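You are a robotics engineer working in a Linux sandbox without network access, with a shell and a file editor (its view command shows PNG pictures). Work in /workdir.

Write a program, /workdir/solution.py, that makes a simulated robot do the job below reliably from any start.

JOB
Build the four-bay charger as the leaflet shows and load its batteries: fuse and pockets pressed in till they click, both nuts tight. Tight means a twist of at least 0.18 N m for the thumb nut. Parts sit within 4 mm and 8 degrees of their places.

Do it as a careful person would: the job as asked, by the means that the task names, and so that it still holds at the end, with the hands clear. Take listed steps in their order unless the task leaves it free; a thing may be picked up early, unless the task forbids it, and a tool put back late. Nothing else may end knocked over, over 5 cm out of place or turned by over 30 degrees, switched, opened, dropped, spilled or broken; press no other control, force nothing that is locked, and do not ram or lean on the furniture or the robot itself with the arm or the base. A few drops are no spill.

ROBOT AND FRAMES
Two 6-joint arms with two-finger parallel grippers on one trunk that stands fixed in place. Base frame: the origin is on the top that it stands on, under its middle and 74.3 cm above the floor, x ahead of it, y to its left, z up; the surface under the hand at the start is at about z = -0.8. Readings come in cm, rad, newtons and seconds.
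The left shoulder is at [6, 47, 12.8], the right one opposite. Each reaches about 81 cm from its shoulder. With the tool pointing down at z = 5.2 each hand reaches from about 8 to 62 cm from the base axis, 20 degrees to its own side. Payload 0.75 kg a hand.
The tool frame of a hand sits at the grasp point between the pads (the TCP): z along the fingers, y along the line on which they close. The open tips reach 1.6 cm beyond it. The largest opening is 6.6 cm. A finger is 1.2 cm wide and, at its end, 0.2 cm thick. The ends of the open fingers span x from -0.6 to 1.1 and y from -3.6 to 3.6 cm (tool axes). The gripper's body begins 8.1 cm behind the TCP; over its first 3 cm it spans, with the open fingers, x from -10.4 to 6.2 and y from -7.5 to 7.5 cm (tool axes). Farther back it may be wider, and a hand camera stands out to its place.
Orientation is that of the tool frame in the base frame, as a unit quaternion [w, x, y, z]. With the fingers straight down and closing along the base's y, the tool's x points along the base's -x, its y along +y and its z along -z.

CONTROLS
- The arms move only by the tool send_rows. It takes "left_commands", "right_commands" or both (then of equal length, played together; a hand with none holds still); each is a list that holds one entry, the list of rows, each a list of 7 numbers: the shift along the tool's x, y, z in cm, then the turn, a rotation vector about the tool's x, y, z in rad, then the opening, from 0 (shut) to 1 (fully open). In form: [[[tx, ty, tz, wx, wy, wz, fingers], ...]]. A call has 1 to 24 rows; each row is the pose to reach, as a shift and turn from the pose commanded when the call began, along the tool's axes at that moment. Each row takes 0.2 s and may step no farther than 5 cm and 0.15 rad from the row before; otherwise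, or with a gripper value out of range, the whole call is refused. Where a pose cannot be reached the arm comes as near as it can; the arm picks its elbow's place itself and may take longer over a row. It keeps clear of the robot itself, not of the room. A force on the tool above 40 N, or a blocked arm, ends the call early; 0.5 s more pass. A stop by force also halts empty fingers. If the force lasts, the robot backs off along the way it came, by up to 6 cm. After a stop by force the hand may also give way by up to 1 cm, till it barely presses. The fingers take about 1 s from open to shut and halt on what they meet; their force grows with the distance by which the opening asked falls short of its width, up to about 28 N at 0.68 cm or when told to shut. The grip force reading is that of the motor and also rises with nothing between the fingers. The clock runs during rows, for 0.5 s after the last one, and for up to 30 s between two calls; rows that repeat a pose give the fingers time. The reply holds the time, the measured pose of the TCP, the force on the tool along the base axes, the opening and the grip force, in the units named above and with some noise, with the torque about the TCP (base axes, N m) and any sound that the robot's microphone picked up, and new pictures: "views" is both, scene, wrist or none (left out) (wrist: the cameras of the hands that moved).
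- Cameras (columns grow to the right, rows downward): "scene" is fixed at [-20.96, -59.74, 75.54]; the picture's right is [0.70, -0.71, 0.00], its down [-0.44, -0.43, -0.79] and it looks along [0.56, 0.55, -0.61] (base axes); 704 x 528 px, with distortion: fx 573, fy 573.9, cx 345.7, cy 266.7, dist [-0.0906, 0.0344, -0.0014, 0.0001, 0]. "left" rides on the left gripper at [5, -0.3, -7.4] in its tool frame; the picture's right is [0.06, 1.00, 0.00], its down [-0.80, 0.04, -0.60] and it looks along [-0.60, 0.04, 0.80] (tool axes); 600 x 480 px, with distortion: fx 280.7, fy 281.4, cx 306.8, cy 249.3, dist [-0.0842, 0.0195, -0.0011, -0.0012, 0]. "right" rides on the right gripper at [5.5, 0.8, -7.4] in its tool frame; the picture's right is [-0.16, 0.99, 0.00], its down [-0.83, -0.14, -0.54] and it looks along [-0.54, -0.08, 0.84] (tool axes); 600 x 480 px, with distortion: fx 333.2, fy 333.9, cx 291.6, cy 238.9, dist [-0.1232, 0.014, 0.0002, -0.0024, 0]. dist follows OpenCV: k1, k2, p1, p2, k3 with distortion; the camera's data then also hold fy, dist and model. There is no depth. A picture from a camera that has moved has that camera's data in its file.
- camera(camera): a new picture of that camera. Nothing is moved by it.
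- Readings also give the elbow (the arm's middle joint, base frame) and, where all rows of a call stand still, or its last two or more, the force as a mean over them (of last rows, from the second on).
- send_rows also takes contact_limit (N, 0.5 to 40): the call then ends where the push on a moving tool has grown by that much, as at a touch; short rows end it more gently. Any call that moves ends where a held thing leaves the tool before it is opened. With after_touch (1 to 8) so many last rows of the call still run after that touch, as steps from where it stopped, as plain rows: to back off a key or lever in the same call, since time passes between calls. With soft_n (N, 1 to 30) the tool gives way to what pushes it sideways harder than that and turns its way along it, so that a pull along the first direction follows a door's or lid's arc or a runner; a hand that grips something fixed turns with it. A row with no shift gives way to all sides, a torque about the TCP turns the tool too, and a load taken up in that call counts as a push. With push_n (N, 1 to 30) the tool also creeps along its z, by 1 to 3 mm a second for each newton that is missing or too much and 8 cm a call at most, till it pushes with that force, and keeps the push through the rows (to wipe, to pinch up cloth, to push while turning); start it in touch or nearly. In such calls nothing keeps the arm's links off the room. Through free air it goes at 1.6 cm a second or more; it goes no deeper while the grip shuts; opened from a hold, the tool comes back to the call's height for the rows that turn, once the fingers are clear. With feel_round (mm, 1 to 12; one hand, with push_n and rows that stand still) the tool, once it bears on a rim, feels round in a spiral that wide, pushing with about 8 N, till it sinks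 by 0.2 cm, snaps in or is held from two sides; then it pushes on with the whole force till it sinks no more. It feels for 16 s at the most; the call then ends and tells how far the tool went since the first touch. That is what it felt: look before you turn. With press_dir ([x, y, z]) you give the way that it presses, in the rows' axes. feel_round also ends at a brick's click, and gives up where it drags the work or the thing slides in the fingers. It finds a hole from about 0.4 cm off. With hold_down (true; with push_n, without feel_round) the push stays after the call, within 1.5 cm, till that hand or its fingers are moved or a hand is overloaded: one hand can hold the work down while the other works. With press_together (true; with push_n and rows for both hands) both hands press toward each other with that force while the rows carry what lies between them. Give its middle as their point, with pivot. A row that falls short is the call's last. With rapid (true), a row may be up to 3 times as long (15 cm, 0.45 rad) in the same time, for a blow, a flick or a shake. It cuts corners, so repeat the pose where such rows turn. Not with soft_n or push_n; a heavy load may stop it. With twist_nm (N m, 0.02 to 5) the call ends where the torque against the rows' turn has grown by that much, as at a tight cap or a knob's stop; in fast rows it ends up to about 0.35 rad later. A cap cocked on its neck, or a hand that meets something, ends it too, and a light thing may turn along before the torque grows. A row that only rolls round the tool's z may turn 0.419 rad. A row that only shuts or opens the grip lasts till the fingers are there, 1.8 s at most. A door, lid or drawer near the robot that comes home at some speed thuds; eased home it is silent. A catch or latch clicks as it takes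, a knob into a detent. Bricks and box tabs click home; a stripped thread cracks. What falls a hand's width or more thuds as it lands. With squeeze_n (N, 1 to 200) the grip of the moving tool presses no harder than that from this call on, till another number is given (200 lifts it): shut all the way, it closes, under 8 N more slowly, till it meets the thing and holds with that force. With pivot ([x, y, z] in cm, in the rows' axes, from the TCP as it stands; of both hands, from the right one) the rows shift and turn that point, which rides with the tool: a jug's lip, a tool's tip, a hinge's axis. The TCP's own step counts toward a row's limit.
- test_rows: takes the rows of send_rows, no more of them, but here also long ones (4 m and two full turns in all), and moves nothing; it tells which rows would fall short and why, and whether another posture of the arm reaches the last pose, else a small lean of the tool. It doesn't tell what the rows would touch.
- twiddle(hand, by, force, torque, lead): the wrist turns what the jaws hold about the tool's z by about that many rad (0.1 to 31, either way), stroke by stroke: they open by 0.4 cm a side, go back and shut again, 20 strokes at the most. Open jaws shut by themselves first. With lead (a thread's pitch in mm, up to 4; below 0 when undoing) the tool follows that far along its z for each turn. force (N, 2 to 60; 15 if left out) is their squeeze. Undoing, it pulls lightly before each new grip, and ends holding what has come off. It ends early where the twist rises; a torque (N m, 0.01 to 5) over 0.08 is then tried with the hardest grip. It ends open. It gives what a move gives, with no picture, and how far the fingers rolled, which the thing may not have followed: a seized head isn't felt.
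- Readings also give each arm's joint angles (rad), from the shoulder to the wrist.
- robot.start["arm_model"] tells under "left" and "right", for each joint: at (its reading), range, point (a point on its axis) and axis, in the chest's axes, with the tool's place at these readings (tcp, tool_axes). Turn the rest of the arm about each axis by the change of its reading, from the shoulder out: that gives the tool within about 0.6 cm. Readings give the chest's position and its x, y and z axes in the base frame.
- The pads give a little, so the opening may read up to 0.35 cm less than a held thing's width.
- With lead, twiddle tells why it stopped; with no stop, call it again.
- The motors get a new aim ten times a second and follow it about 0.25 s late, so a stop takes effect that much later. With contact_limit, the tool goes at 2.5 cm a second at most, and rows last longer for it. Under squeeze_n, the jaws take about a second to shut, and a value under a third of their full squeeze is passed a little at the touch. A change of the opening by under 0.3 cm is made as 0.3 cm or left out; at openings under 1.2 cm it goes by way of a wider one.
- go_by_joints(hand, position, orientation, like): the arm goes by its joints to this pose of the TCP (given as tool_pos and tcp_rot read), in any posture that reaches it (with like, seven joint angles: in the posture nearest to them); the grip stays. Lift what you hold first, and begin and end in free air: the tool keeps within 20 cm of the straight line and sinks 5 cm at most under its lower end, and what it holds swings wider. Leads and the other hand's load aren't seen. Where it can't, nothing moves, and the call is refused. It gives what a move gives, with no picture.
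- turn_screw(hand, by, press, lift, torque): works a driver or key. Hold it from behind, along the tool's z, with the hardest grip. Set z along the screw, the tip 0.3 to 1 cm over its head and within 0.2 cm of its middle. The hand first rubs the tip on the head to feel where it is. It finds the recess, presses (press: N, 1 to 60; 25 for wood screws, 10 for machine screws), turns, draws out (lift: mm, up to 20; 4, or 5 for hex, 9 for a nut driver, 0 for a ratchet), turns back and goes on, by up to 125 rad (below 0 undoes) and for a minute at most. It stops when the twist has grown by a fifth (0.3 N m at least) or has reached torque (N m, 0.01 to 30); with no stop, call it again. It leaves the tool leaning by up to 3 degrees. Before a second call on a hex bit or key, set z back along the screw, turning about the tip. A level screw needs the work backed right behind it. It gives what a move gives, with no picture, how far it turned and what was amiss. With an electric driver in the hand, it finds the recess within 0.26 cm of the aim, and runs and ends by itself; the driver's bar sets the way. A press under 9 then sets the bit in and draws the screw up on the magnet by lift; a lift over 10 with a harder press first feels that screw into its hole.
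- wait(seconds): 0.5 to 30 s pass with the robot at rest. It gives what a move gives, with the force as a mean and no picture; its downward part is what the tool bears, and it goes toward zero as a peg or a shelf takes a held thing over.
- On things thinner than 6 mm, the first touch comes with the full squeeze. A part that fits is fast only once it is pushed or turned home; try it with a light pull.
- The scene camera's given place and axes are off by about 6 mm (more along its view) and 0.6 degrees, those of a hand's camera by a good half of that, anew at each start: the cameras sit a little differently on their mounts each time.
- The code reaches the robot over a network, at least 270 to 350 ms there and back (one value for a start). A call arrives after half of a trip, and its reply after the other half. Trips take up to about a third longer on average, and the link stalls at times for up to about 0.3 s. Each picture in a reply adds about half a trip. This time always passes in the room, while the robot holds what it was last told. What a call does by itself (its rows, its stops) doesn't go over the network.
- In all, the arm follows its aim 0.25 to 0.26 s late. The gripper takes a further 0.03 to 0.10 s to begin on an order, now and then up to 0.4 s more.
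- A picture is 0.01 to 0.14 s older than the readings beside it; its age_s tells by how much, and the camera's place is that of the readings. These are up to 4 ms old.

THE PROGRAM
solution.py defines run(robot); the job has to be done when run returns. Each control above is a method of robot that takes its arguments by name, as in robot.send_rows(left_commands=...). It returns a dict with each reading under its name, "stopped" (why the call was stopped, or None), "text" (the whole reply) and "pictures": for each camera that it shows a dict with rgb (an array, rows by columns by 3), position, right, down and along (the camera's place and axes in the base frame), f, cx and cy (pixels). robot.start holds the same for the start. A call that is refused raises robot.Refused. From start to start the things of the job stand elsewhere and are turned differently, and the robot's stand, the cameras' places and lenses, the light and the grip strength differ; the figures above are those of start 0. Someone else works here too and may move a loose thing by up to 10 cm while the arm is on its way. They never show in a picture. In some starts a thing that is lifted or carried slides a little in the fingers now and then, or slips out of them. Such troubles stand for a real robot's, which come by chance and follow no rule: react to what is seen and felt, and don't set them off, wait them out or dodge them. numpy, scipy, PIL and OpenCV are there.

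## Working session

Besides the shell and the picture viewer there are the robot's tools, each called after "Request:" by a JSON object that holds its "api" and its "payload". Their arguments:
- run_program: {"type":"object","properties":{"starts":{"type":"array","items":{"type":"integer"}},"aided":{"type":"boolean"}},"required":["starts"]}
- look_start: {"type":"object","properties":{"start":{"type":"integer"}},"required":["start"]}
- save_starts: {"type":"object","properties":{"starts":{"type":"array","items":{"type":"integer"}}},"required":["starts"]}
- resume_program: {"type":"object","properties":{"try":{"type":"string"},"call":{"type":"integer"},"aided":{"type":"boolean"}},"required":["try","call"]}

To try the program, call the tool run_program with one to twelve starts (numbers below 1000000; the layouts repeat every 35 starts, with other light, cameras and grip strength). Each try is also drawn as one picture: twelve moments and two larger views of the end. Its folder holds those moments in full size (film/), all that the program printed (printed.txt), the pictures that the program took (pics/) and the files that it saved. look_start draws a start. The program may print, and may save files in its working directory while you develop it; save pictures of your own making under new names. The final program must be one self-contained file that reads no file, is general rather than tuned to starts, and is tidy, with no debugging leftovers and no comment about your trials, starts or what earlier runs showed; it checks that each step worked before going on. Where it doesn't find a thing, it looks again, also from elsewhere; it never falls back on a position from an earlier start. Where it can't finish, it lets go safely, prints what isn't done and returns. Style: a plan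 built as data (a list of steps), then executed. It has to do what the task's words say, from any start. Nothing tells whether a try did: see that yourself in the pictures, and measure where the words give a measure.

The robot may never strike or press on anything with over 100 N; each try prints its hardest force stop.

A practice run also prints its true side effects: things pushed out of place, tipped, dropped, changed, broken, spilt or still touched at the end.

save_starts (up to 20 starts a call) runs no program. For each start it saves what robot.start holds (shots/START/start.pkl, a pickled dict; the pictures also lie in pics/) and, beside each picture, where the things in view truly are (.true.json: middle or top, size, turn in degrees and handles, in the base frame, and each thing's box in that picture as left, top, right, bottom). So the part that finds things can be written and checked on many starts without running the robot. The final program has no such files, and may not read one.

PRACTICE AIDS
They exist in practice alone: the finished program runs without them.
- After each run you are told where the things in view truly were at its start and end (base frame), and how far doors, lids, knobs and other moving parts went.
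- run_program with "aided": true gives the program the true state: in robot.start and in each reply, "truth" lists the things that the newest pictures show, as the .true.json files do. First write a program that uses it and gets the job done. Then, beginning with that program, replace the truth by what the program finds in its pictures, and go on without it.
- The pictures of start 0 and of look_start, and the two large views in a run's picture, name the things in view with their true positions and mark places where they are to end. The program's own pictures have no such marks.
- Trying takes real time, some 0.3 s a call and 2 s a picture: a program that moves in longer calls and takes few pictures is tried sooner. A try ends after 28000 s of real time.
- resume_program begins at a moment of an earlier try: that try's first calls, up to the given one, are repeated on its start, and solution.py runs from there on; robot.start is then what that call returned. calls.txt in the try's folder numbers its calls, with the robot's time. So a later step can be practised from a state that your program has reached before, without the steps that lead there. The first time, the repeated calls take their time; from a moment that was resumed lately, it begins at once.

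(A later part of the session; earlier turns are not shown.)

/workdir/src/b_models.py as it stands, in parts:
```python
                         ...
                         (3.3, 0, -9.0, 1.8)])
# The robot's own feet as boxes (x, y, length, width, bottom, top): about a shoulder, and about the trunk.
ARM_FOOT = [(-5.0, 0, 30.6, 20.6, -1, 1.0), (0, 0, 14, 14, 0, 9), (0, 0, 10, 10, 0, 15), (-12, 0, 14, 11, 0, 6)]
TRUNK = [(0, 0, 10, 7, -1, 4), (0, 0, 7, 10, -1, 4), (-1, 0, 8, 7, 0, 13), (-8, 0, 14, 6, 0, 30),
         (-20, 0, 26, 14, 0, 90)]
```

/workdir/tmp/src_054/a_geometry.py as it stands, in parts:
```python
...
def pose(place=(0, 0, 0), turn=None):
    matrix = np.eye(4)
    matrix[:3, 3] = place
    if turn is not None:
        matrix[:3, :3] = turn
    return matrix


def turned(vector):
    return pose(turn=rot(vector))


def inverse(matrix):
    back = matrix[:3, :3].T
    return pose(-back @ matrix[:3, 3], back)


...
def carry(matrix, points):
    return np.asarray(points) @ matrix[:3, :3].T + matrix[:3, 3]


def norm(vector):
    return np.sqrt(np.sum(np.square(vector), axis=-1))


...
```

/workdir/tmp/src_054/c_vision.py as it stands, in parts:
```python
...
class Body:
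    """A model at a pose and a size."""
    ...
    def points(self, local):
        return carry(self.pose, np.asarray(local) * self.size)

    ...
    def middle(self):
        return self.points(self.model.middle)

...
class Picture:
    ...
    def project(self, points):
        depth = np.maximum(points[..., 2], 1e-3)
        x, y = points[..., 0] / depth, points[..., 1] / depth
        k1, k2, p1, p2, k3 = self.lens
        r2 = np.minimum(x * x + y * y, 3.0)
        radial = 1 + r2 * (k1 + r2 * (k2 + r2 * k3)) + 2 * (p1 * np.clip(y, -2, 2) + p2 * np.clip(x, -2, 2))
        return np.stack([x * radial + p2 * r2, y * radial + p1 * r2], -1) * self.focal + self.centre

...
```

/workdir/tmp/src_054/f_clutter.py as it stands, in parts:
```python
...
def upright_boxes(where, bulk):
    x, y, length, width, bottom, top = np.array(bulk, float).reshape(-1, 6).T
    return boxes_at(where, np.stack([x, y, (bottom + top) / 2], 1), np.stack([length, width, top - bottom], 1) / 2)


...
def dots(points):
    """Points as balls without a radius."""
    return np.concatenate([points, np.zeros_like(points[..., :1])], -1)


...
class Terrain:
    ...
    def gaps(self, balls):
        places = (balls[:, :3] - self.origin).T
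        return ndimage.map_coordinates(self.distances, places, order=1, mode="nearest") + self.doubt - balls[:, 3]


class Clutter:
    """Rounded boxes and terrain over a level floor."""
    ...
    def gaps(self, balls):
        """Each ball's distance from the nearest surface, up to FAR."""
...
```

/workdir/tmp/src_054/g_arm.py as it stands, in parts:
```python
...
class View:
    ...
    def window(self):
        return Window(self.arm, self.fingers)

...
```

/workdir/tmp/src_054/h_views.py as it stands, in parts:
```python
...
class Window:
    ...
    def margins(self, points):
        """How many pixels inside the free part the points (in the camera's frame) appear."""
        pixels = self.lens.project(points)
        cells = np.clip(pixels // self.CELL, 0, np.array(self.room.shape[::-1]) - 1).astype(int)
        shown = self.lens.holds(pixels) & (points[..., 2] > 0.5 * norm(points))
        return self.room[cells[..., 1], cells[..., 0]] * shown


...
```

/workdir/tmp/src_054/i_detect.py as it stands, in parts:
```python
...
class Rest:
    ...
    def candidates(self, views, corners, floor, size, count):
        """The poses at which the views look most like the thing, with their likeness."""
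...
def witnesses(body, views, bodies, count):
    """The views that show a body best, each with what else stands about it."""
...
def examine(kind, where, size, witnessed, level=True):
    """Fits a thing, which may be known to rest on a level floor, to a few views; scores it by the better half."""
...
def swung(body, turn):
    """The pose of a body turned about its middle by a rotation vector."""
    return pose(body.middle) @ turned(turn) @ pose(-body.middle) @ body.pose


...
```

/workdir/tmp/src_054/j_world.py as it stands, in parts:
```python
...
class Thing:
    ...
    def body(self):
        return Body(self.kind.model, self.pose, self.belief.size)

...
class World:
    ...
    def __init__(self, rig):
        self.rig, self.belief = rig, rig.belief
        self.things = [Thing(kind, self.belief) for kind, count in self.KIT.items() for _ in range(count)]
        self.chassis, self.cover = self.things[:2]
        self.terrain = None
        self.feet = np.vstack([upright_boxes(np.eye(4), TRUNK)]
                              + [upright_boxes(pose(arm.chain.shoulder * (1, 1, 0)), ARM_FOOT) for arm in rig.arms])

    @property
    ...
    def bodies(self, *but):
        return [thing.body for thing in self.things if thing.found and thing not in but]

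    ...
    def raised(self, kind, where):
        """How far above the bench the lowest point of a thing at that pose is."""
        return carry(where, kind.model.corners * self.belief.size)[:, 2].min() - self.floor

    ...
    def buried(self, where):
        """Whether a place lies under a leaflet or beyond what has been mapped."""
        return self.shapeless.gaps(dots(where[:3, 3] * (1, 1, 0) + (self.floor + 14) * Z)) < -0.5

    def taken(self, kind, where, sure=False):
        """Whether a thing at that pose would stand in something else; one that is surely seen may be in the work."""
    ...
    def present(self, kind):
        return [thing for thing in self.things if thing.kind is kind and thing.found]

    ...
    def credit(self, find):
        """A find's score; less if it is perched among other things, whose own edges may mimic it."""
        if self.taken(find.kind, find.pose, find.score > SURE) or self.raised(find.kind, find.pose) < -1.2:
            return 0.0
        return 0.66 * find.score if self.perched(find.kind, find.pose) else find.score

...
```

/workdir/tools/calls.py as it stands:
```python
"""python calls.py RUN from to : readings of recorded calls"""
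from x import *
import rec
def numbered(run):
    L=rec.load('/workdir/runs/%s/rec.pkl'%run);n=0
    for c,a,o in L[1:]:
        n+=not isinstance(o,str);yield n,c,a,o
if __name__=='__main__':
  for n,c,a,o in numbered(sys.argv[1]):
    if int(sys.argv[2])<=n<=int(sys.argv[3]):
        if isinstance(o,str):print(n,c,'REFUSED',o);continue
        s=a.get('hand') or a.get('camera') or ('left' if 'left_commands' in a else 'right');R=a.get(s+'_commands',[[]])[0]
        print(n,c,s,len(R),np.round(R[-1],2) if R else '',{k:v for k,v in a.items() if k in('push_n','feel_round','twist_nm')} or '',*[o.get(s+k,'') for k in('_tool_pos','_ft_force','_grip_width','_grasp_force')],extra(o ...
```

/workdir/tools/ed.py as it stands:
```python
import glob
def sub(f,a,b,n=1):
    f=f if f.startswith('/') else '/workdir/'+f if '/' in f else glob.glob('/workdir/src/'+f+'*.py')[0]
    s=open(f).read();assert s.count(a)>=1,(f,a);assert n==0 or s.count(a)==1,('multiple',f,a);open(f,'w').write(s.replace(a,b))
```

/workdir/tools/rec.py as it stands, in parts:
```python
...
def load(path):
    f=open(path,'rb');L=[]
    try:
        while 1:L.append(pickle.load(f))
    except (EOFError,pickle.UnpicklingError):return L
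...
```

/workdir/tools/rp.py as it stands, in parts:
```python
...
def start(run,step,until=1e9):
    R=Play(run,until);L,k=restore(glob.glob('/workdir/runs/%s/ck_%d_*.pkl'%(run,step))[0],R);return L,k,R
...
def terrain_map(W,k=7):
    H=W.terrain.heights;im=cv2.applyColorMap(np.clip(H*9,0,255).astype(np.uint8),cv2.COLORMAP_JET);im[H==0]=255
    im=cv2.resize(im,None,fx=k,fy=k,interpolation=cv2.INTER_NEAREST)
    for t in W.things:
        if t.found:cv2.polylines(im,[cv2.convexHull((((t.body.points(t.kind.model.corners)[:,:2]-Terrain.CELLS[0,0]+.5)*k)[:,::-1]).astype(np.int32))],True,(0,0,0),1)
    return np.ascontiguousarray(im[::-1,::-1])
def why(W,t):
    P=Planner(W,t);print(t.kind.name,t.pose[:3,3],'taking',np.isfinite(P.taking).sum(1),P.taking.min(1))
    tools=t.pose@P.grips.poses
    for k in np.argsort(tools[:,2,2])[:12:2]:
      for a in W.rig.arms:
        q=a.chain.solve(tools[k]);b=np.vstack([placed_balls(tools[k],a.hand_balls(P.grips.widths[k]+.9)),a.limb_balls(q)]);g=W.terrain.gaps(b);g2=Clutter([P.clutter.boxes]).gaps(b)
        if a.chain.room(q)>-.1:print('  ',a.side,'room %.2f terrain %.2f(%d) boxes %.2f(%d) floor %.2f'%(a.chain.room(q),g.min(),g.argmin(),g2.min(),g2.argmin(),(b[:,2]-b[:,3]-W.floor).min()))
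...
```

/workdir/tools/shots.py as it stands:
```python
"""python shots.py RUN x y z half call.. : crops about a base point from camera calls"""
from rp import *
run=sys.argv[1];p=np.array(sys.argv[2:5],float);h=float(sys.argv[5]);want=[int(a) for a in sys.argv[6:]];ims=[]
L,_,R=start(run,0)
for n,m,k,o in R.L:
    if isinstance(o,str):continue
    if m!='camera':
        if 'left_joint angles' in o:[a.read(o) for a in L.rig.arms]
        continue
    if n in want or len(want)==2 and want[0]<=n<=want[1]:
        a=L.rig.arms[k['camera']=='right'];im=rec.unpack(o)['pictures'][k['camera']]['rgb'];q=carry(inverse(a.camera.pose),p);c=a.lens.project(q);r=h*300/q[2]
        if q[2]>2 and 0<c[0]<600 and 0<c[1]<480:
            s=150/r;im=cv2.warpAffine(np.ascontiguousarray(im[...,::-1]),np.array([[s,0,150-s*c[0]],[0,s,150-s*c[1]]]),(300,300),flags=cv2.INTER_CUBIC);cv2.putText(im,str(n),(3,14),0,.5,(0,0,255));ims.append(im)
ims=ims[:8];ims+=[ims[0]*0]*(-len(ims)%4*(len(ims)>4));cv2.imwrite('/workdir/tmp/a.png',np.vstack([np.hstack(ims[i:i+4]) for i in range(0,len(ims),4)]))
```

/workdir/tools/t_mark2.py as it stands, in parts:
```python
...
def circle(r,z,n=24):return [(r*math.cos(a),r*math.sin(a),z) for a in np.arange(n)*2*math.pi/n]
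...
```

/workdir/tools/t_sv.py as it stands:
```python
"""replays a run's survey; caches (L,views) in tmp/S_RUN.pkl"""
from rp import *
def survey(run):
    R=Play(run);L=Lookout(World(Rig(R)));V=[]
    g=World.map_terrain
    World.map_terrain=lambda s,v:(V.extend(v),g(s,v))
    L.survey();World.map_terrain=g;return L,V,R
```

```bash
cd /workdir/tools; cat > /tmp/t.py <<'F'
from rp import *
for run in('055_start22','055_start57','055_start92'):
    L,k,R=start(run,0);W=L.world
    print(run,'floor',W.floor,'size',W.belief.size,W.rig.arms[0].chain.shoulder)
    t=min(W.present(POCKET),key=lambda t:norm(t.body.middle[:2]-(12,35)))
    print(t.body.middle,t.pose[:3,:3].round(2).tolist(),'raised',W.raised(t.kind,t.pose),'gap to feet',Clutter([W.feet]).gaps(dots(t.body.points(t.kind.shell))).min())
    why(W,t)
for n,m,a,o in numbered('055_start22'):
    T=[x for x in (o.get('truth') or []) if x['name']=='battery pocket' and x['centre'][1]>33]
    if T:print(n,m,T[0]);break
F
OMP_NUM_THREADS=1 python3 - < /tmp/t.py; OMP_NUM_THREADS=1 python3 shots.py 055_start22 12 35 0 9 0 101
```

```text
055_start22 floor -1.066719934464525 size 0.9393616224443933 [ 6.01 47.   12.81]
[22.79 29.82  0.12] [[-0.89, -0.01, -0.46], [-0.47, 0.01, 0.89], [-0.0, 1.0, -0.01]] raised 0.10373967468740197 gap to feet 3.0
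pocket [23.54 28.39  0.14] taking [81  0] [1.16  inf]
   left room 0.50 terrain 2.40(36) boxes 3.00(0) floor 0.88
   left room 0.50 terrain 3.23(48) boxes 3.00(0) floor 0.87
   left room 0.50 terrain 3.82(45) boxes 3.00(0) floor 0.87
   left room 0.50 terrain 3.92(39) boxes 3.00(0) floor 0.87
   left room 0.50 terrain 2.44(48) boxes 3.00(0) floor 0.87
   left room 0.55 terrain 3.63(42) boxes 3.00(0) floor 0.82
055_start57 floor -0.954304006960707 size 0.9421942568040789 [ 6.   47.02 12.79]
[22.66 29.81  0.29] [[-0.89, -0.02, -0.46], [-0.46, -0.01, 0.89], [-0.03, 1.0, 0.0]] raised 0.08848680645017826 gap to feet 3.0
pocket [23.41 28.38  0.28] taking [85  0] [1.16  inf]
   left room 0.51 terrain 2.17(48) boxes 3.00(0) floor 0.90
   left room 0.51 terrain 2.35(23) boxes 3.00(0) floor 0.90
   left room 0.51 terrain 3.11(23) boxes 3.00(0) floor 0.92
   left room 0.51 terrain 2.92(48) boxes 3.00(0) floor 0.92
   left room 0.51 terrain 1.62(48) boxes 3.00(0) floor 0.88
   left room 0.57 terrain 5.28(48) boxes 3.00(0) floor 0.94
055_start92 floor -1.0450700817935512 size 0.9416739581884203 [ 5.98 46.99 12.81]
[22.63 29.83 -0.01] [[-0.89, -0.01, -0.46], [-0.46, 0.0, 0.89], [-0.01, 1.0, -0.01]] raised -0.0761956347192978 gap to feet 3.0
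pocket [23.38 28.4  -0.  ] taking [99  0] [1.16  inf]
   left room 0.50 terrain 6.17(23) boxes 3.00(0) floor 0.73
   left room 0.49 terrain 4.46(23) boxes 3.00(0) floor 0.72
   left room 0.49 terrain 5.07(48) boxes 3.00(0) floor 0.72
   left room 0.50 terrain 5.95(48) boxes 3.00(0) floor 0.73
   left room 0.49 terrain 3.65(23) boxes 3.00(0) floor 0.71
   left room 0.55 terrain 6.12(17) boxes 3.00(0) floor 0.67
```

View /workdir/tmp/a.png

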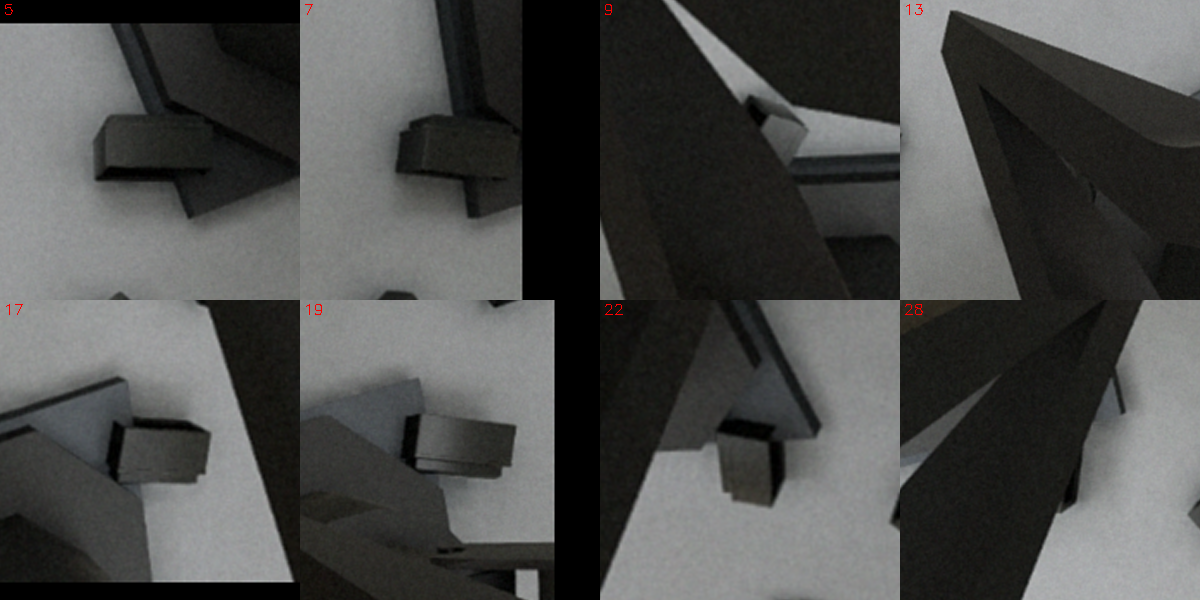

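```bash
cd /workdir/tools; grep -n "def project\|def pixels\|def rays\|class Picture" -A6 ../src/c_vision.py | head -60
```

```text
44:class Picture:
45-    """One camera picture with its lens."""
46-
47-    def __init__(self, data):
48-        self.raw = np.ascontiguousarray(data["rgb"], np.uint8)
49-        self.focal = np.array([data["f"], data.get("fy", data["f"])], float)
50-        self.centre = np.array([data["cx"], data["cy"]], float)
--
57:    def project(self, points):
58-        depth = np.maximum(points[..., 2], 1e-3)
59-        x, y = points[..., 0] / depth, points[..., 1] / depth
60-        k1, k2, p1, p2, k3 = self.lens
61-        r2 = np.minimum(x * x + y * y, 3.0)
62-        radial = 1 + r2 * (k1 + r2 * (k2 + r2 * k3)) + 2 * (p1 * np.clip(y, -2, 2) + p2 * np.clip(x, -2, 2))
63-        return np.stack([x * radial + p2 * r2, y * radial + p1 * r2], -1) * self.focal + self.centre
--
70:    def rays(self, pixels):
71-        pixels = np.asarray(pixels, float)
72-        rays = np.concatenate([(pixels - self.centre) / self.focal, np.ones_like(pixels[..., :1])], -1)
73-        for _ in range(12):
74-            rays[..., :2] += (pixels - self.project(rays)) / self.focal
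75-        return unit(rays)
76-
```

```bash
cd /workdir; sed -n 1,250p src/i_detect.py
```

```text
# --------------------------------------------------------------------------
# Finding things in a set of views
# --------------------------------------------------------------------------

BENCH = np.array([[-6.0, -60.0], [72.0, 74.0]])    # corners of the area that the arms can work in
SURE, DOUBTFUL = 0.47, 0.35                        # scores above which a find is beyond doubt, and worth a try


def table_colour(view):
    """The commonest colour where the view shows the bench."""
    rays = view.window.rays[view.window.room > 0]
    eye, down = view.pose[:3, 3], rays @ view.pose[:3, :3].T
    spots = eye[:2] + down[:, :2] * eye[2] / np.maximum(-down[:, 2:], 1e-3)
    inside = ((spots > (8, -55)) & (spots < (55, 55))).all(1)
    colours = view.picture.colours(view.picture.project(rays[inside] if inside.sum() > 200 else rays))
    light = colours.mean(1)
    return np.median(colours[light >= 0.6 * np.percentile(light, 85)], axis=0) + 1


def grain(sharp, soft):
    """Tones in which fine contrast takes the place of lightness."""
    return np.concatenate([np.minimum(3 * np.abs(sharp - soft)[..., :1], 0.4), sharp[..., 1:]], -1)


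def top_view(views, corners, height, cell, grainy=False):
    """The views laid over each other on a level plane: what lies at that height comes out sharp."""
    xs, ys = (np.arange(low, high, cell, dtype=np.float32) for low, high in np.transpose(corners))
    points = np.stack([*np.meshgrid(xs, ys), np.full((len(ys), len(xs)), height, np.float32)], -1)
    total, weights = np.zeros(points.shape, np.float32), np.full(points.shape[:2], 1e-4, np.float32)
    for view in views:
        seen = carry(inverse(view.pose).astype(np.float32), points)
        far = norm(seen)
        steep = (view.pose[2, 3] - height) / far
        near = (steep > 0.55) & (seen[..., 2] > 0.55 * far)
        weight = np.minimum(view.window.margins(seen[near]) / 20, 1) ** 2 * (25 * steep[near] / far[near]) ** 2
        pixels = view.picture.project(seen[near])
        found = view.picture.tones(pixels, 0.7 if grainy else 4 * cell)
        total[near] += weight[:, None] * (grain(found, view.picture.tones(pixels, 2.0)) if grainy else found)
        weights[near] += weight
    shown = (ndimage.find_objects((weights > 1e-3).astype(int)) or [np.s_[:1, :1]])[0]
    return points[shown], cv2.GaussianBlur(total[shown] / weights[shown][..., None], (0, 0), 0.7)


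class Rest:
    """One way in which a kind of thing can lie on a level floor, with its look from above."""

    def __init__(self, kind, turn=(0, 0, 0), floor=0.0, focus=None, cell=0.25, grainy=False):
        self.kind, self.cell, self.grainy = kind, cell, grainy
        corners = kind.model.corners @ rot(turn).T
        low, high = corners.min(0), corners.max(0)
        self.pose = pose([*-(low + high)[:2] / 2, floor - low[2]], rot(turn))
        self.half = (high - low)[:2] / 2
        self.focus = floor + (high[2] - low[2] if focus is None else focus)
        upright = abs(self.pose[2, 2]) > 0.9
        period = 2 * math.pi / (len(kind.twins) if upright else 1)
        count = 1 if upright and kind.round else int(period * max(norm(self.half) / cell / 2.5, 4))
        self.yaws = np.arange(count) * period / count

    def pattern(self):
        """What `top_view` shows of the thing (three layers), and where that counts (the fourth)."""
        reach = int((norm(self.half) + 1) / self.cell)
        steps = (np.arange(4 * reach + 2) / 2 - reach - 0.25) * self.cell
        points = np.stack([*np.meshgrid(steps, steps), np.full((len(steps),) * 2, self.focus)], -1)
        layers, paler = [], np.float32([1, 0.5, 0.5])    # a grainy thing's colour shows from one side only
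        for bearing in np.arange(8) * math.pi / 4:
            eye = rot(Z * bearing) @ (35, 0, 60)
            colours = cast([Body(self.kind.look, shifted(self.pose, -eye))], unit(points - eye).reshape(-1, 3))[1]
            found = tones(colours / TABLE).reshape(points.shape)
            layers.append(grain(found, cv2.GaussianBlur(found, (0, 0), 1.3)) * paler if self.grainy else found)
        counts = (np.abs(points[..., :2]) < self.half + 0.8).all(-1)
        blurred = cv2.GaussianBlur(np.mean(layers, 0), (0, 0), 1.6)
        return cv2.resize(np.dstack([blurred, counts]), None, fx=0.5, fy=0.5, interpolation=cv2.INTER_AREA)

    def candidates(self, views, corners, floor, size, count):
        """The poses at which the views look most like the thing, with their likeness."""
        points, picture = top_view(views, corners, floor + self.focus * size, self.cell * size, self.grainy)
        light, power = picture[..., 0].copy(), (picture ** 2).sum(2)
        side, scores = len(self.pattern), []
        layers = [k for k in range(3) if np.ptp(self.pattern[..., k]) > 0.1]
        for yaw in self.yaws:
            spun = cv2.warpAffine(self.pattern, cv2.getRotationMatrix2D((side // 2,) * 2, -yaw / DEG, 1), (side, side))
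            wanted, weight = spun[..., :3], spun[..., 3] / spun[..., 3].sum()
            wanted[..., 0] -= (wanted[..., 0] * weight).sum()
            common = sum(cv2.filter2D(picture[..., k], -1, wanted[..., k] * weight) for k in layers)
            found = cv2.filter2D(power, -1, weight) - cv2.filter2D(light, -1, weight) ** 2
            own = ((wanted ** 2).sum(2) * weight).sum()
            scores.append(common / np.sqrt(own * (np.abs(found) + 0.1 * own)))
        best, yaws = np.max(scores, 0), self.yaws[np.argmax(scores, 0)]
        peaks = np.argwhere(best == ndimage.maximum_filter(best, 7))
        peaks = peaks[np.argsort(-best[tuple(peaks.T)])[:count]]
        local = pose(self.pose[:3, 3] * size, self.pose[:3, :3])
        return [(float(best[i, j]), pose([*points[i, j, :2], floor], rot(Z * yaws[i, j])) @ local) for i, j in peaks]


USUAL_RESTS = {
    CHASSIS: Rest(CHASSIS, focus=1.6, cell=0.5), COVER: Rest(COVER, focus=COVER_TOP, cell=0.6),
    PACK_RACK: Rest(PACK_RACK, focus=4.0, cell=0.4), CARD_RACK: Rest(CARD_RACK, focus=RACK_FLOOR, cell=0.4),
    PACK: Rest(PACK, floor=RACK_FLOOR, focus=6.7), CARD: Rest(CARD, floor=RACK_FLOOR, focus=3.6),
    SUPPLY: Rest(SUPPLY, cell=0.3, grainy=True), POCKET: Rest(POCKET, QUARTER * X, focus=1.5),
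    FAN: Rest(FAN, focus=3.0), CAPACITOR: Rest(CAPACITOR), FUSE: Rest(FUSE, QUARTER * Y),
    NUT: Rest(NUT, cell=0.2), HOLDER: Rest(HOLDER, focus=1.0),
}


def nearby(body, bodies):
    """Those of the bodies (all in a camera's frame) that overlap the first one in the picture."""
    def extent(one):
        return math.asin(min(one.radius / norm(one.middle), 1)) + 2 * (one.radius > norm(one.middle))
    return [other for other in bodies if angle(body.middle, other.middle) < extent(body) + extent(other)]


def knurled(picture, nut):
    """Whether the nearer rim shows the scallops of a thumb nut."""
    rims = np.reshape(circles((1.08, 1.15, 1.22), NUT_RIMS[int(nut.middle @ nut.pose[:3, 2] < 0)], 180), (3, -1, 3))
    waves = np.abs(np.fft.rfft(picture.colours(picture.project(nut.points(rims))).mean((0, 2))))
    return waves[NUT_SCALLOPS] > 2.2 * np.median(waves[NUT_SCALLOPS - 4:NUT_SCALLOPS + 5])


@dataclass(eq=False)
class Find:
    """A pose at which a kind of thing may lie, and how well (0 to 1) its edges and colours agree with the views."""
    kind: Kind
    pose: np.ndarray
    score: float = 0.0


def witnesses(body, views, bodies, count):
    """The views that show a body best, each with what else stands about it."""
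    ranked = []
    for view in views:
        seen = body.seen_from(view.pose)
        if view.window.margins(seen.middle) > 0:
            others = view.fingers + nearby(seen, [other.seen_from(view.pose) for other in bodies + view.other_fingers])
            share = Surface(view.picture, seen, others).share
            if share > 0.3:
                ranked.append((share / norm(seen.middle), view, others))
    return [entry[1:] for entry in sorted(ranked, key=lambda entry: -entry[0])[:count]]


def examine(kind, where, size, witnessed, level=True):
    """Fits a thing, which may be known to rest on a level floor, to a few views; scores it by the better half."""
    upright, turn = adjoint(pose(kind.model.middle * size, where[:3, :3].T)), min(25 / kind.model.radius, 8)
    doubt = upright @ (spread((0.3, 0.3, 0.06), (0.5, 0.5, turn)) if level else spread(0.3, turn)) @ upright.T
    slack, marks, smooth = np.pad(spread(0.07, 0.15), (0, 1)), [0.0], 0
    for view, others in witnessed:
        guess = Body(kind.look, where, size).seen_from(view.pose)
        result = fit(view.picture, guess, np.pad(doubt, (0, 1)) + slack, others, 200)
        if result.match > 0.35:
            information, gradient = result.told(guess, slack)
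            doubt = np.linalg.inv(np.linalg.inv(doubt) + information[:6, :6])
            where = where @ nudge(doubt @ gradient[:6])
            doubt *= 2
    for view, others in witnessed:
        result = fit(view.picture, Body(kind.look, where, size).seen_from(view.pose), slack, others, 200)
        marks.append(result.match * math.sqrt(Surface(view.picture, result.body, others).match()))
        smooth += kind is NUT and abs(where[2, 2]) > 0.7 and not knurled(view.picture, result.body)
    score = float(np.mean(sorted(marks)[-max(len(marks) // 2, 2):]))
    return Find(kind, where, score / 3 if 2 * smooth > len(witnessed) else score)


def spot_tones(body, witnessed, spots, normal):
    """For each view: the tones at spots on a body, which spots show, how squarely the face shows, and how far off."""
    for view, others in witnessed:
        seen = body.seen_from(view.pose)
        points = seen.points(spots)
        pixels, middle = view.picture.project(points), points.mean(0)
        shown = view.picture.holds(pixels) & (cast([seen, *others], unit(points))[0] > norm(points) - 0.6)
        yield view.picture.tones(pixels), shown, -unit(middle) @ seen.pose[:3, :3] @ normal, norm(middle)


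def circles(radii, height, count=24):
    turns = np.arange(count) * 2 * math.pi / count
    return [(radius * math.cos(turn), radius * math.sin(turn), height) for radius in radii for turn in turns]


def band_evidence(pack, witnessed):
    """How many points about a pack's band are seen to have its colour."""
    girth = [*itertools.product(np.linspace(-2.4, 2.4, 9), (-0.73, 0.73)), (-2.95, 0), (2.95, 0)]
    spots = [(x, y, z) for x, y in girth for z in (6.2, 6.5, 6.8, 7.1)]
    return sum(np.sum(found[shown, 1] < -0.35) for found, shown, _, _ in spot_tones(pack, witnessed, spots, Y))


def label_evidence(pack, witnessed):
    """Above 0 if a pack is lighter where its label should be than beside it."""
    spots = [(x, -0.73, z) for z in np.linspace(2.5, 5.9, 10) for x in (-2.8, -2.4, -2, -1, 0, 1, 2, 2.4, 2.8)]
    evidence = 0.0
    for found, shown, facing, _ in spot_tones(pack, witnessed, spots, -Y):
        lighter = np.clip(found[:, 0].reshape(-1, 3, 3).min(2) @ (-0.5, 1, -0.5), 0, 0.4)
        evidence += max(facing, 0) ** 2 * shown.reshape(-1, 9).all(1) @ (lighter - 0.12)
    return evidence


def lid_evidence(capacitor, witnessed):
    """Above 0 if a capacitor is pale and not blue where its top should be."""
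    seen = spot_tones(capacitor, witnessed, circles((0.25, 0.5), 3.5), Z)
    return sum(np.median(found[:, 2]) + 0.25 for found, shown, facing, _ in seen if facing > 0.28 and shown.all())


def boss_evidence(nut, witnessed):
    """Above 0 if a nut's face shows a dark line where the edge of its boss should be."""
    seen = spot_tones(nut, witnessed, circles((0.58, 0.74, 0.9), NUT_RIMS[0]), -Z)
    return sum(np.maximum(np.diff(found[:, 0].reshape(3, -1), 2, 0), 0).mean() * far - 0.33
               for found, shown, facing, far in seen if facing > 0.6 and shown.all())


# What tells a thing's ends or faces apart, and the half turn (axis, height of its middle) that swaps them.
MARKS = {PACK: [(band_evidence, X, 3.715), (label_evidence, Z, 0)], CAPACITOR: [(lid_evidence, X, 1.75)],
         NUT: [(boss_evidence, X, np.mean(NUT_RIMS))]}


def swung(body, turn):
    """The pose of a body turned about its middle by a rotation vector."""
    return pose(body.middle) @ turned(turn) @ pose(-body.middle) @ body.pose


def bare_table(view):
    """Which pixels of a view, at a third of its size, belong to wide and even patches of the table's colour."""
    small = cv2.resize(smoothed(view.picture, 1.0), None, fx=1 / 3, fy=1 / 3, interpolation=cv2.INTER_AREA)
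    found = tones(small / view.picture.white)
    slope = np.hypot(*(norm(change) for change in np.gradient(found, axis=(0, 1))))
    patches = ndimage.label((slope < 0.025) & (np.abs(found[..., 0] + 0.07) < 0.25) & (norm(found[..., 1:]) < 0.12))[0]
    return (patches > 0) & (np.bincount(patches.ravel())[patches] > 0.02 * patches.size)


def carve(views, bodies, cells, floor, levels=30):
    """How high (cm) unknown things may stand on the cells: no higher than where the table is seen past them."""
    points = np.concatenate(np.broadcast_arrays(cells[..., None, :1], cells[..., None, 1:],
                                                floor + 0.5 + np.arange(levels)[:, None]), -1).astype(np.float32)
    looks, clears = np.zeros(points.shape[:-1]), np.zeros(points.shape[:-1])
    for view in views:
        bare, picture = bare_table(view), view.picture
        far = cast([body.seen_from(view.pose) for body in bodies], view.window.rays.reshape(-1, 3))[0]
        far = ndimage.minimum_filter(far.reshape(view.window.room.shape), 3)
        far = cv2.resize(far, bare.shape[::-1], interpolation=cv2.INTER_NEAREST)
        room = 3 * ndimage.distance_transform_edt(bare | (far < 500))
        seen = carry(inverse(view.pose).astype(np.float32), points)
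        shown = view.window.margins(seen) > 12
        column, row = (picture.project(seen[shown]) / 3).astype(int).T
        distance = norm(seen[shown])
        passed = distance < np.where(bare, 1e3, far)[row, column] + 1
        looks[shown] += passed
        clears[shown] += passed & (room[row, column] * distance > 0.5 * picture.focal[0])
    return np.cumprod(clears <= 0.2 * looks, -1).sum(-1)
```

```bash
cd /workdir/tools; cat > /tmp/t.py <<'F'
from t_sv import *
L,V,R=survey('055_start22');W=L.world
def rect(v,z,x0,x1,y0,y1,k=20):
    xs=np.arange(x1,x0,-1/k);ys=np.arange(y1,y0,-1/k)
    P=np.stack([*np.meshgrid(xs,ys,indexing='ij'),np.full((len(xs),len(ys)),z)],-1)
    S=carry(inverse(v.pose),P);px=v.picture.project(S).astype(np.float32)
    im=cv2.remap(v.picture.raw[...,::-1],px[...,0],px[...,1],cv2.INTER_LINEAR)
    im=(255*(im/255.)**.55).astype(np.uint8)
    for x in range(0,x1,4):
        for y in range(32,y1,4):cv2.circle(im,(int((y1-y)*k),int((x1-x)*k)),2,(0,0,255),-1)
        cv2.putText(im,str(x),(0,int((x1-x)*k)),0,.4,(0,0,255))
    for y in range(32,y1,4):cv2.putText(im,str(y),(int((y1-y)*k),10),0,.4,(0,0,255))
    return im,np.mean(v.window.margins(S[::10,::10])>0)
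A=sorted([rect(v,0.0,-2,20,28,50) for v in V],key=lambda a:-a[1])[:3]
cv2.imwrite('/workdir/tmp/a.png',np.hstack([a[0] for a in A]))
c=np.array([[4,27.],[22,44]])
for s,w in USUAL_RESTS[POCKET].candidates(V,c,W.floor,W.belief.size,5):
    b=Body(POCKET.model,w,W.belief.size);wit=witnesses(b,V,W.bodies(),5)
    F=[examine(POCKET,p,W.belief.size,wit) for p in (w,swung(b,math.pi*Z))]
    print('%.2f'%s,b.middle.round(1),W.taken(POCKET,w),W.buried(w),len(wit),[(round(x.score,2),Body(POCKET.model,x.pose,W.belief.size).middle.round(1),W.credit(x)) for x in F])
F
OMP_NUM_THREADS=1 python3 - < /tmp/t.py
```

```text
0.66 [21.8 29.3 -0. ] True False 5 [(0.32, array([22.4, 30. , -0. ]), 0.0), (0.67, array([22.7, 29.8,  0.2]), 0.0)]
0.60 [ 4.  37.1 -0. ] True False 5 [(0.3, array([ 4. , 37.3,  0. ]), 0.0), (0.28, array([ 4.1, 37.8,  0. ]), 0.0)]
0.57 [12.7 34.5 -0. ] False False 5 [(0.27, array([12.3, 34.6,  0. ]), 0.0), (0.53, array([12. , 35. ,  0.3]), 0.0)]
0.55 [ 7.8 43.  -0. ] True False 5 [(0.17, array([ 7.8, 43. , -0. ]), 0.0), (0.17, array([ 7.8, 43. , -0. ]), 0.0)]
0.47 [12.9 36.6 -0. ] True False 5 [(0.19, array([12.9, 36.6, -0. ]), 0.0), (0.17, array([12.9, 36.6, -0. ]), 0.0)]
```

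View /workdir/tmp/a.png

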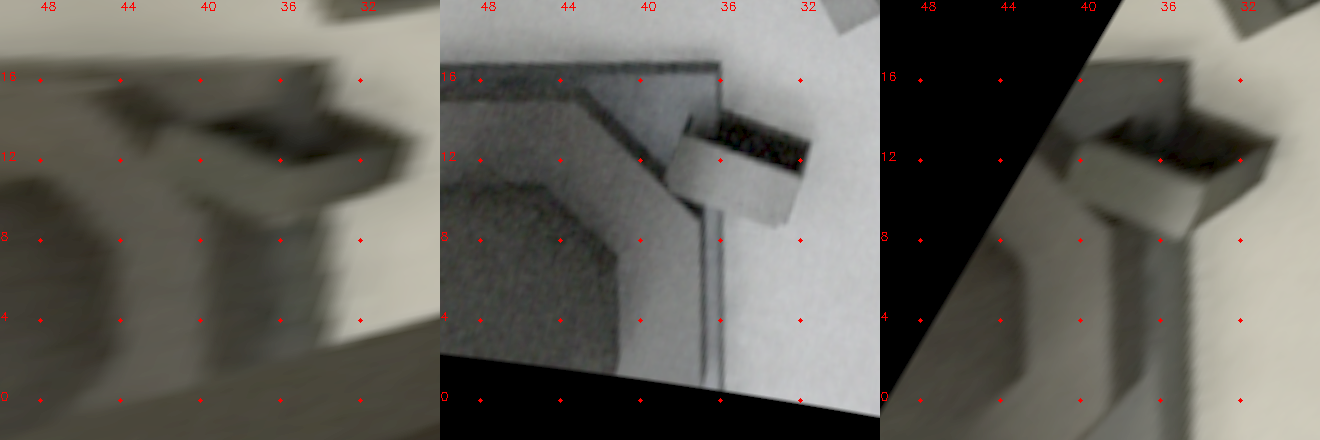

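```bash
cd /workdir/tools; cat > /tmp/t.py <<'F'
from ed import sub
sub('b_','''# The robot's own feet as boxes (x, y, length, width, bottom, top): about a shoulder, and about the trunk.
ARM_FOOT = [(-5.0, 0, 30.6, 20.6, -1, 1.0), (0, 0, 14, 14, 0, 9), (0, 0, 10, 10, 0, 15), (-12, 0, 14, 11, 0, 6)]
''','''# The robot's own feet as boxes (x, y, length, width, bottom, top): about a shoulder, and about the trunk.
ARM_FOOT = [(-8.2, 0, 24.2, 20.4, -1, 1.0), (0, 0, 10, 10, 0, 15), (-12, 0, 14, 11, 0, 6)]
OCTAGONS = [(0, 0, 20, 8.2, -1, 1.0), (0, 0, 14, 5.8, 0, 9)]    # each of them four times, turned by 45 degrees
''')
sub('j_','''        self.feet = np.vstack([upright_boxes(np.eye(4), TRUNK)]
                              + [upright_boxes(pose(arm.chain.shoulder * (1, 1, 0)), ARM_FOOT) for arm in rig.arms])
''','''        stands = [pose(arm.chain.shoulder * (1, 1, 0)) for arm in rig.arms]
        self.feet = np.vstack([upright_boxes(np.eye(4), TRUNK)] + [upright_boxes(stand, ARM_FOOT) for stand in stands]
                              + [upright_boxes(stand @ turned(k * 45 * DEG * Z), OCTAGONS)
                                 for stand in stands for k in range(4)])
''')
F
python3 - < /tmp/t.py; cat > /tmp/t.py <<'F'
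from t_sv import *
L,V,R=survey('055_start22');W=L.world
print([t.kind.name for t in W.things if not t.found])
t=min(W.present(POCKET),key=lambda t:norm(t.body.middle[:2]-(12,35)));why(W,t)
ims=[]
for v in V:
    for sy in(47,-47):
        c=carry(inverse(v.pose),np.array([[8,sy*.92,4.]]))
        if v.window.margins(c)[0]>5:
            im=(255*(v.picture.raw[...,::-1]/255.)**.55).astype(np.uint8).copy()
            for r,zs in((10,(1,)),(7,(1,9))):
                for z in zs:
                    a=(np.arange(8)+.5)*np.pi/4;P=np.stack([6+r/.924*np.cos(a),sy+r/.924*np.sin(a),z+0*a],1)
                    cv2.polylines(im,[v.picture.project(carry(inverse(v.pose),P)).astype(np.int32)],True,(0,0,255) if z==1 else (0,255,0),1)
            ims.append((v.window.margins(c)[0],im))
ims=[i for _,i in sorted(ims,key=lambda a:-a[0])][:2];print(len(ims))
cv2.imwrite('/workdir/tmp/a.png',np.hstack(ims))
F
OMP_NUM_THREADS=1 python3 - < /tmp/t.py
```

```text
[]
pocket [10.49 35.6   0.28] taking [29  0] [3.47  inf]
   left room 0.25 terrain 1.38(39) boxes -1.55(24) floor 1.08
   left room 0.27 terrain 1.94(14) boxes -0.81(53) floor 1.05
   left room 0.29 terrain 2.32(11) boxes 0.07(53) floor 1.03
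   left room 0.32 terrain 3.31(39) boxes -1.23(62) floor 0.97
   left room 0.26 terrain 1.84(39) boxes -0.86(24) floor 1.05
   left room 0.23 terrain 1.68(14) boxes -1.57(53) floor 1.02
2
```

View /workdir/tmp/a.png

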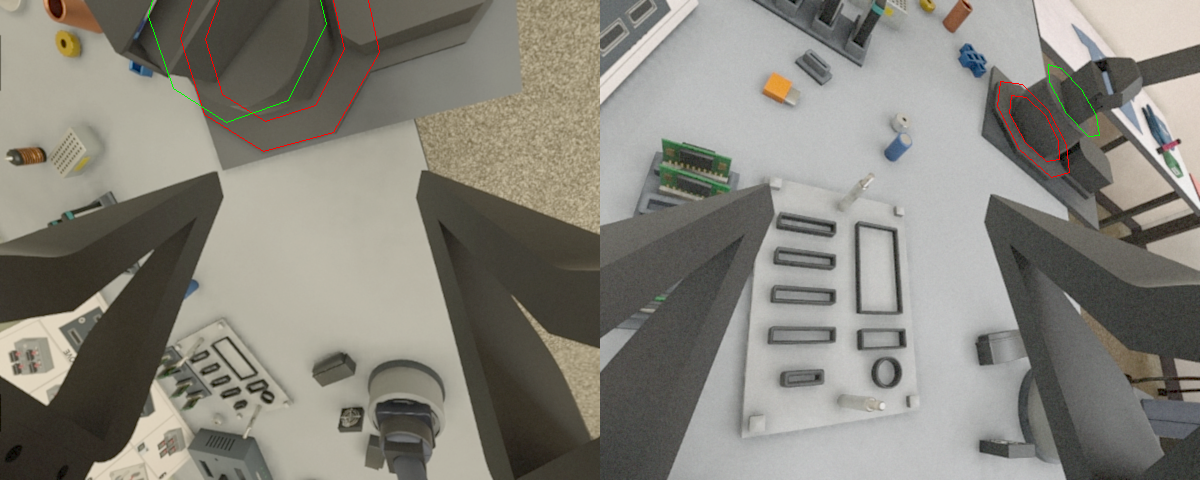

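```bash
cd /workdir/runs/054_start22; python3 - <<'F'
import json,os,numpy as np
C=[l.split() for l in open('calls.txt') if l[0].isdigit()]
print(json.load(open('pics/994_left.json')).keys())
out=[]
for n,t,_,c in C:
    if 1640<int(n)<1800:
        s=c[0]
        for side in('left','right'):
            p='pics/%03d_%s.json'%(int(n),side)
            if os.path.exists(p):
                j=json.load(open(p));s='%s%s%s'%(n,side[0].upper(),np.round(j['position']).astype(int).tolist())
        out.append(s)
print(' '.join(out).replace(', ',','))
F
```

```text
dict_keys(['position', 'right', 'down', 'along', 'f', 'cx', 'cy', 'fy', 'dist', 'model', 'age_s'])
s 1642L[11,78,19] s c s c s 1648L[33,59,30] s c 1651L[40,54,25] c 1653L[30,47,21] c 1655L[28,57,21] c s 1658L[19,49,26] c g s 1662R[42,-11,27] s 1664R[43,-1,24] s 1666R[24,11,28] s 1668R[14,-1,23] s 1670R[30,-3,26] s 1672R[33,-15,25] s 1674R[22,-13,26] s c s 1678L[33,54,32] s 1680L[19,48,32] s c 1683L[26,28,37] s 1685L[37,40,30] g 1687L[47,30,32] c 1689L[50,16,30] c 1691L[17,-8,33] c 1693L[19,4,29] s 1695L[11,21,29] c 1697L[4,12,34] c 1699L[40,13,35] c 1701L[44,2,28] c s 1704L[62,45,32] s c s c g s 1711L[8,57,30] c s c s 1716R[21,-34,29] s c 1719R[40,-55,29] s 1721R[35,-49,30] c 1723R[28,-40,29] s 1725R[11,-12,30] c 1727R[38,-28,35] s 1729R[53,-27,33] s c 1732R[47,-7,32] c 1734R[56,-13,38] c s 1737R[51,-43,29] s c 1740R[37,-6,35] s 1742R[26,-4,25] s 1744R[14,2,35] s 1746R[9,-34,32] s 1748R[4,-21,30] s c g 1752L[21,53,27] c 1754L[28,49,24] c 1756L[34,51,23] s 1758L[47,59,25] c 1760L[37,58,32] c s c s c 1766L[14,72,26] c 1768L[11,61,26] c 1770L[16,66,31] c s s 1774L[44,60,36] g 1776L[34,58,26] c 1778L[28,43,31] c 1780L[19,25,34] c 1782L[52,41,28] c 1784L[17,-1,31] c 1786L[1,15,29] c s c 1790L[19,7,31] s 1792L[36,18,33] s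 1794L[41,1,30] s 1796L[49,13,29] s s c
```

```bash
cd /workdir; sed -n 28,95p src/h_views.py; cd runs/054_start22; grep -c camera calls.txt; ls pics | grep png | wc -l; ls pics | sort -n | tail -2; awk '$1>1600' calls.txt | awk '{d=$2-p;p=$2; if($4=="send_rows"&&q=="send_rows"||1)printf "%s ",substr($4,1,1); q=$4; if($1%50==0)print $1}'
```

```text
        return self.room[cells[..., 1], cells[..., 0]] * shown


def viewpoints(arm, window, targets, distances, slant, clutter, count=1500):
    """Random joint angles, clear of the clutter, at which the camera has one of the targets in view."""
    random = arm.rig.random
    rays = random.choice(window.rays[window.room > 0.5 * window.room.max()], count)
    tilt, bearing = slant * np.sqrt(random.random(count)), random.uniform(0, 2 * math.pi, count)
    away = np.stack([np.sin(tilt) * np.cos(bearing), np.sin(tilt) * np.sin(bearing), np.cos(tilt)], 1)
    cameras = np.tile(np.eye(4), (count, 1, 1))
    cameras[:, :3, :3] = (frames_along(-away, random.uniform(0, 2 * math.pi, count))
                          @ np.swapaxes(frames_along(rays, np.zeros(count)), 1, 2))
    cameras[:, :3, 3] = random.choice(targets, count) + away * random.uniform(*distances, (count, 1))
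    angles = arm.chain.solve(cameras @ inverse(arm.camera.local.value))
    angles = angles[(arm.chain.room(angles) > 0.15) & (np.abs(angles[:, 3]) < 1.5)]
    return angles[arm.gaps(angles, clutter) > 2.5]


def in_cameras(arm, angles, points):
    """The camera's places at the joint angles, and the points in its frames there."""
    cameras = arm.chain.tool(angles) @ arm.camera.local.value
    return cameras[:, :3, 3], (points - cameras[:, None, :3, 3]) @ cameras[:, :3, :3]


def shortest_round(start, stops):
    """The stops in an order that keeps the way short."""
    way = [start, *stops]
    for _ in range(3):
        for first, last in itertools.combinations(range(1, len(way)), 2):
            other = way[:first] + way[first:last + 1][::-1] + way[last + 1:]
            way = min(way, other, key=lambda order: stride(np.array(order[:-1]), np.array(order[1:])).sum())
    return way[1:]


def covering_views(arm, window, points, distances, clutter, count):
    """Joint angles from which the points are seen from near by and from several sides."""
    angles = viewpoints(arm, window, points, distances, 40 * DEG, clutter, 2500)
    eyes, seen = in_cameras(arm, angles, points)
    sides = unit(eyes[:, None] - points)
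    worth = (window.margins(seen) > 20) * np.minimum(distances[0] * 1.2 / norm(seen), 1) ** 2 * sides[..., 2] ** 2
    novelty, covered, chosen = np.ones_like(worth), np.zeros(len(points)), []
    for _ in range(min(count, len(angles))):
        best = np.argmax((worth * novelty) @ 0.4 ** covered)
        covered += worth[best] * novelty[best]
        novelty = np.where(worth[best] > 0.3, np.minimum(novelty, norm(sides - sides[best]) / 0.5), novelty)
        chosen.append(angles[best])
    return shortest_round(arm.joints.true, chosen)


def side_views(arm, window, points, across, clutter, screens, count):
    """Joint angles from which the points are seen past the screens at a low angle, best along `across`."""
    middle = points.mean(0)
    spans = norm(points - middle).max() + np.array([(10, 22), (22, 42)])
    angles = np.vstack([viewpoints(arm, window, [middle], span, 70 * DEG, clutter) for span in spans])
    eyes, seen = in_cameras(arm, angles, points)
    lines = points + np.linspace(0.03, 0.9, 18)[:, None, None, None] * (eyes[:, None] - points)
    shown = (screens.gaps(dots(lines)) > 0).all(0) & (window.margins(seen) > 15)
    sides, chosen = unit(eyes - middle), []
    worth = shown.mean(1) * (0.5 * norm(sides[:, :2]) + np.abs(sides @ across)) / norm(eyes - middle)
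    for _ in range(min(count, np.count_nonzero(worth))):
        chosen.append(angles[worth.argmax()])
        worth = worth * np.minimum(norm(sides - sides[worth.argmax()]), 1)
    return shortest_round(arm.joints.true, chosen)

619
622
1976_left.json
1976_left.png
c s c g s c s c s c s c s c s c s c s c s c s c s s c g s g s s s c s s g s c s s c s c s c s c s c 1650
s c s c s c s s c g s c s c s c s c s c s s s c s c s c s c s c s s s g s c s c s c s s s c s c s c 1700
s c s c s c s c g s s c s c s c s c s s s c s s s c g s c s c s c s c s c s c s s c s c s c s c s c 1750
g s c s c s s s c s c s c s c s c s c s c s s c g s c s c s c s c s c s c s c s s c s c s c s s c s 1800
s c s s c s c g s c s c s s c s c s c s c s c s c s s g s c s c s c s c s c s c s c s c s c s c s s 1850
c g s c s s s c g s s c s c s s c s s s c s c s s s c g s c s c s c s c s c s s s s c s c s s g s 
```

```bash
cd /workdir/runs/054_start22; python3 - <<'F'
import json,os,glob,numpy as np
C=[l.split() for l in open('calls.txt') if l[0].isdigit()]
P=sorted([p for p in glob.glob('pics/*.json') if '000_' not in p or '1000' in p],key=lambda p:int(p[5:].split('_')[0]))
out=[];k=0;pt=0
for n,t,_,c in C:
    s=c[0]+'%.0f'%(float(t)-pt);pt=float(t)
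    if c=='camera':
        j=json.load(open(P[k]));s='%s%s'%(P[k][5:11],np.round(j['position']).astype(int).tolist());k+=1
    if 1615<int(n)<1705:out.append(s)
print(' '.join(out).replace(', ',','))
F
```

```text
1693_l[19,4,29] s4 1695_l[11,21,29] s3 1697_l[4,12,34] s4 1699_l[40,13,35] s2 1701_l[44,2,28] s2 s3 1704_l[62,45,32] g1 s4 g1 s2 s6 s2 1711_l[8,57,30] s4 s3 g1 s4 1716_r[21,-34,29] s6 s1 1719_r[40,-55,29] s2 1721_r[35,-49,30] s3 1723_r[28,-40,29] s4 1725_r[11,-12,30] s3 1727_r[38,-28,35] s2 1729_r[53,-27,33] s3 1732_r[47,-7,32] s2 1734_r[56,-13,38] s6 s2 1737_r[51,-43,29] g1 s4 1740_r[37,-6,35] s2 1742_r[26,-4,25] s3 1744_r[14,2,35] s4 1746_r[9,-34,32] s4 1748_r[4,-21,30] s19 s3 s4 1752_l[21,53,27] s2 1754_l[28,49,24] s2 1756_l[34,51,23] s3 1758_l[47,59,25] s2 1760_l[37,58,32] s2 s6 s2 g1 s2 1766_l[14,72,26] s3 1768_l[11,61,26] s18 1770_l[16,66,31] s2 s6 s4 1774_l[44,60,36] s4 1776_l[34,58,26] s2 1778_l[28,43,31] s3 1780_l[19,25,34] s4 1782_l[52,41,28]
```

```bash
cd /workdir/tools; cat > /tmp/t.py <<'F'
from rp import *
L,k,R=start('055_start22',0);W=L.world
tm=terrain_map(W,4)
a=cv2.imread('/workdir/runs/054_start22/pics/000_scene.png');b=cv2.imread('/workdir/runs/054_start22/pics/1774_left.png');c=cv2.imread('/workdir/runs/054_start22/pics/1758_left.png')
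im=np.zeros((528+320,1304,3),np.uint8);im[:528,:704]=a;im[:480,704:]=b;im[528:528+tm.shape[0],:tm.shape[1]]=tm;im[488:,704:1154]=cv2.resize(c,(450,360))
cv2.imwrite('/workdir/tmp/a.png',im)
F
OMP_NUM_THREADS=1 python3 - < /tmp/t.py
```

```text
(no output)
```

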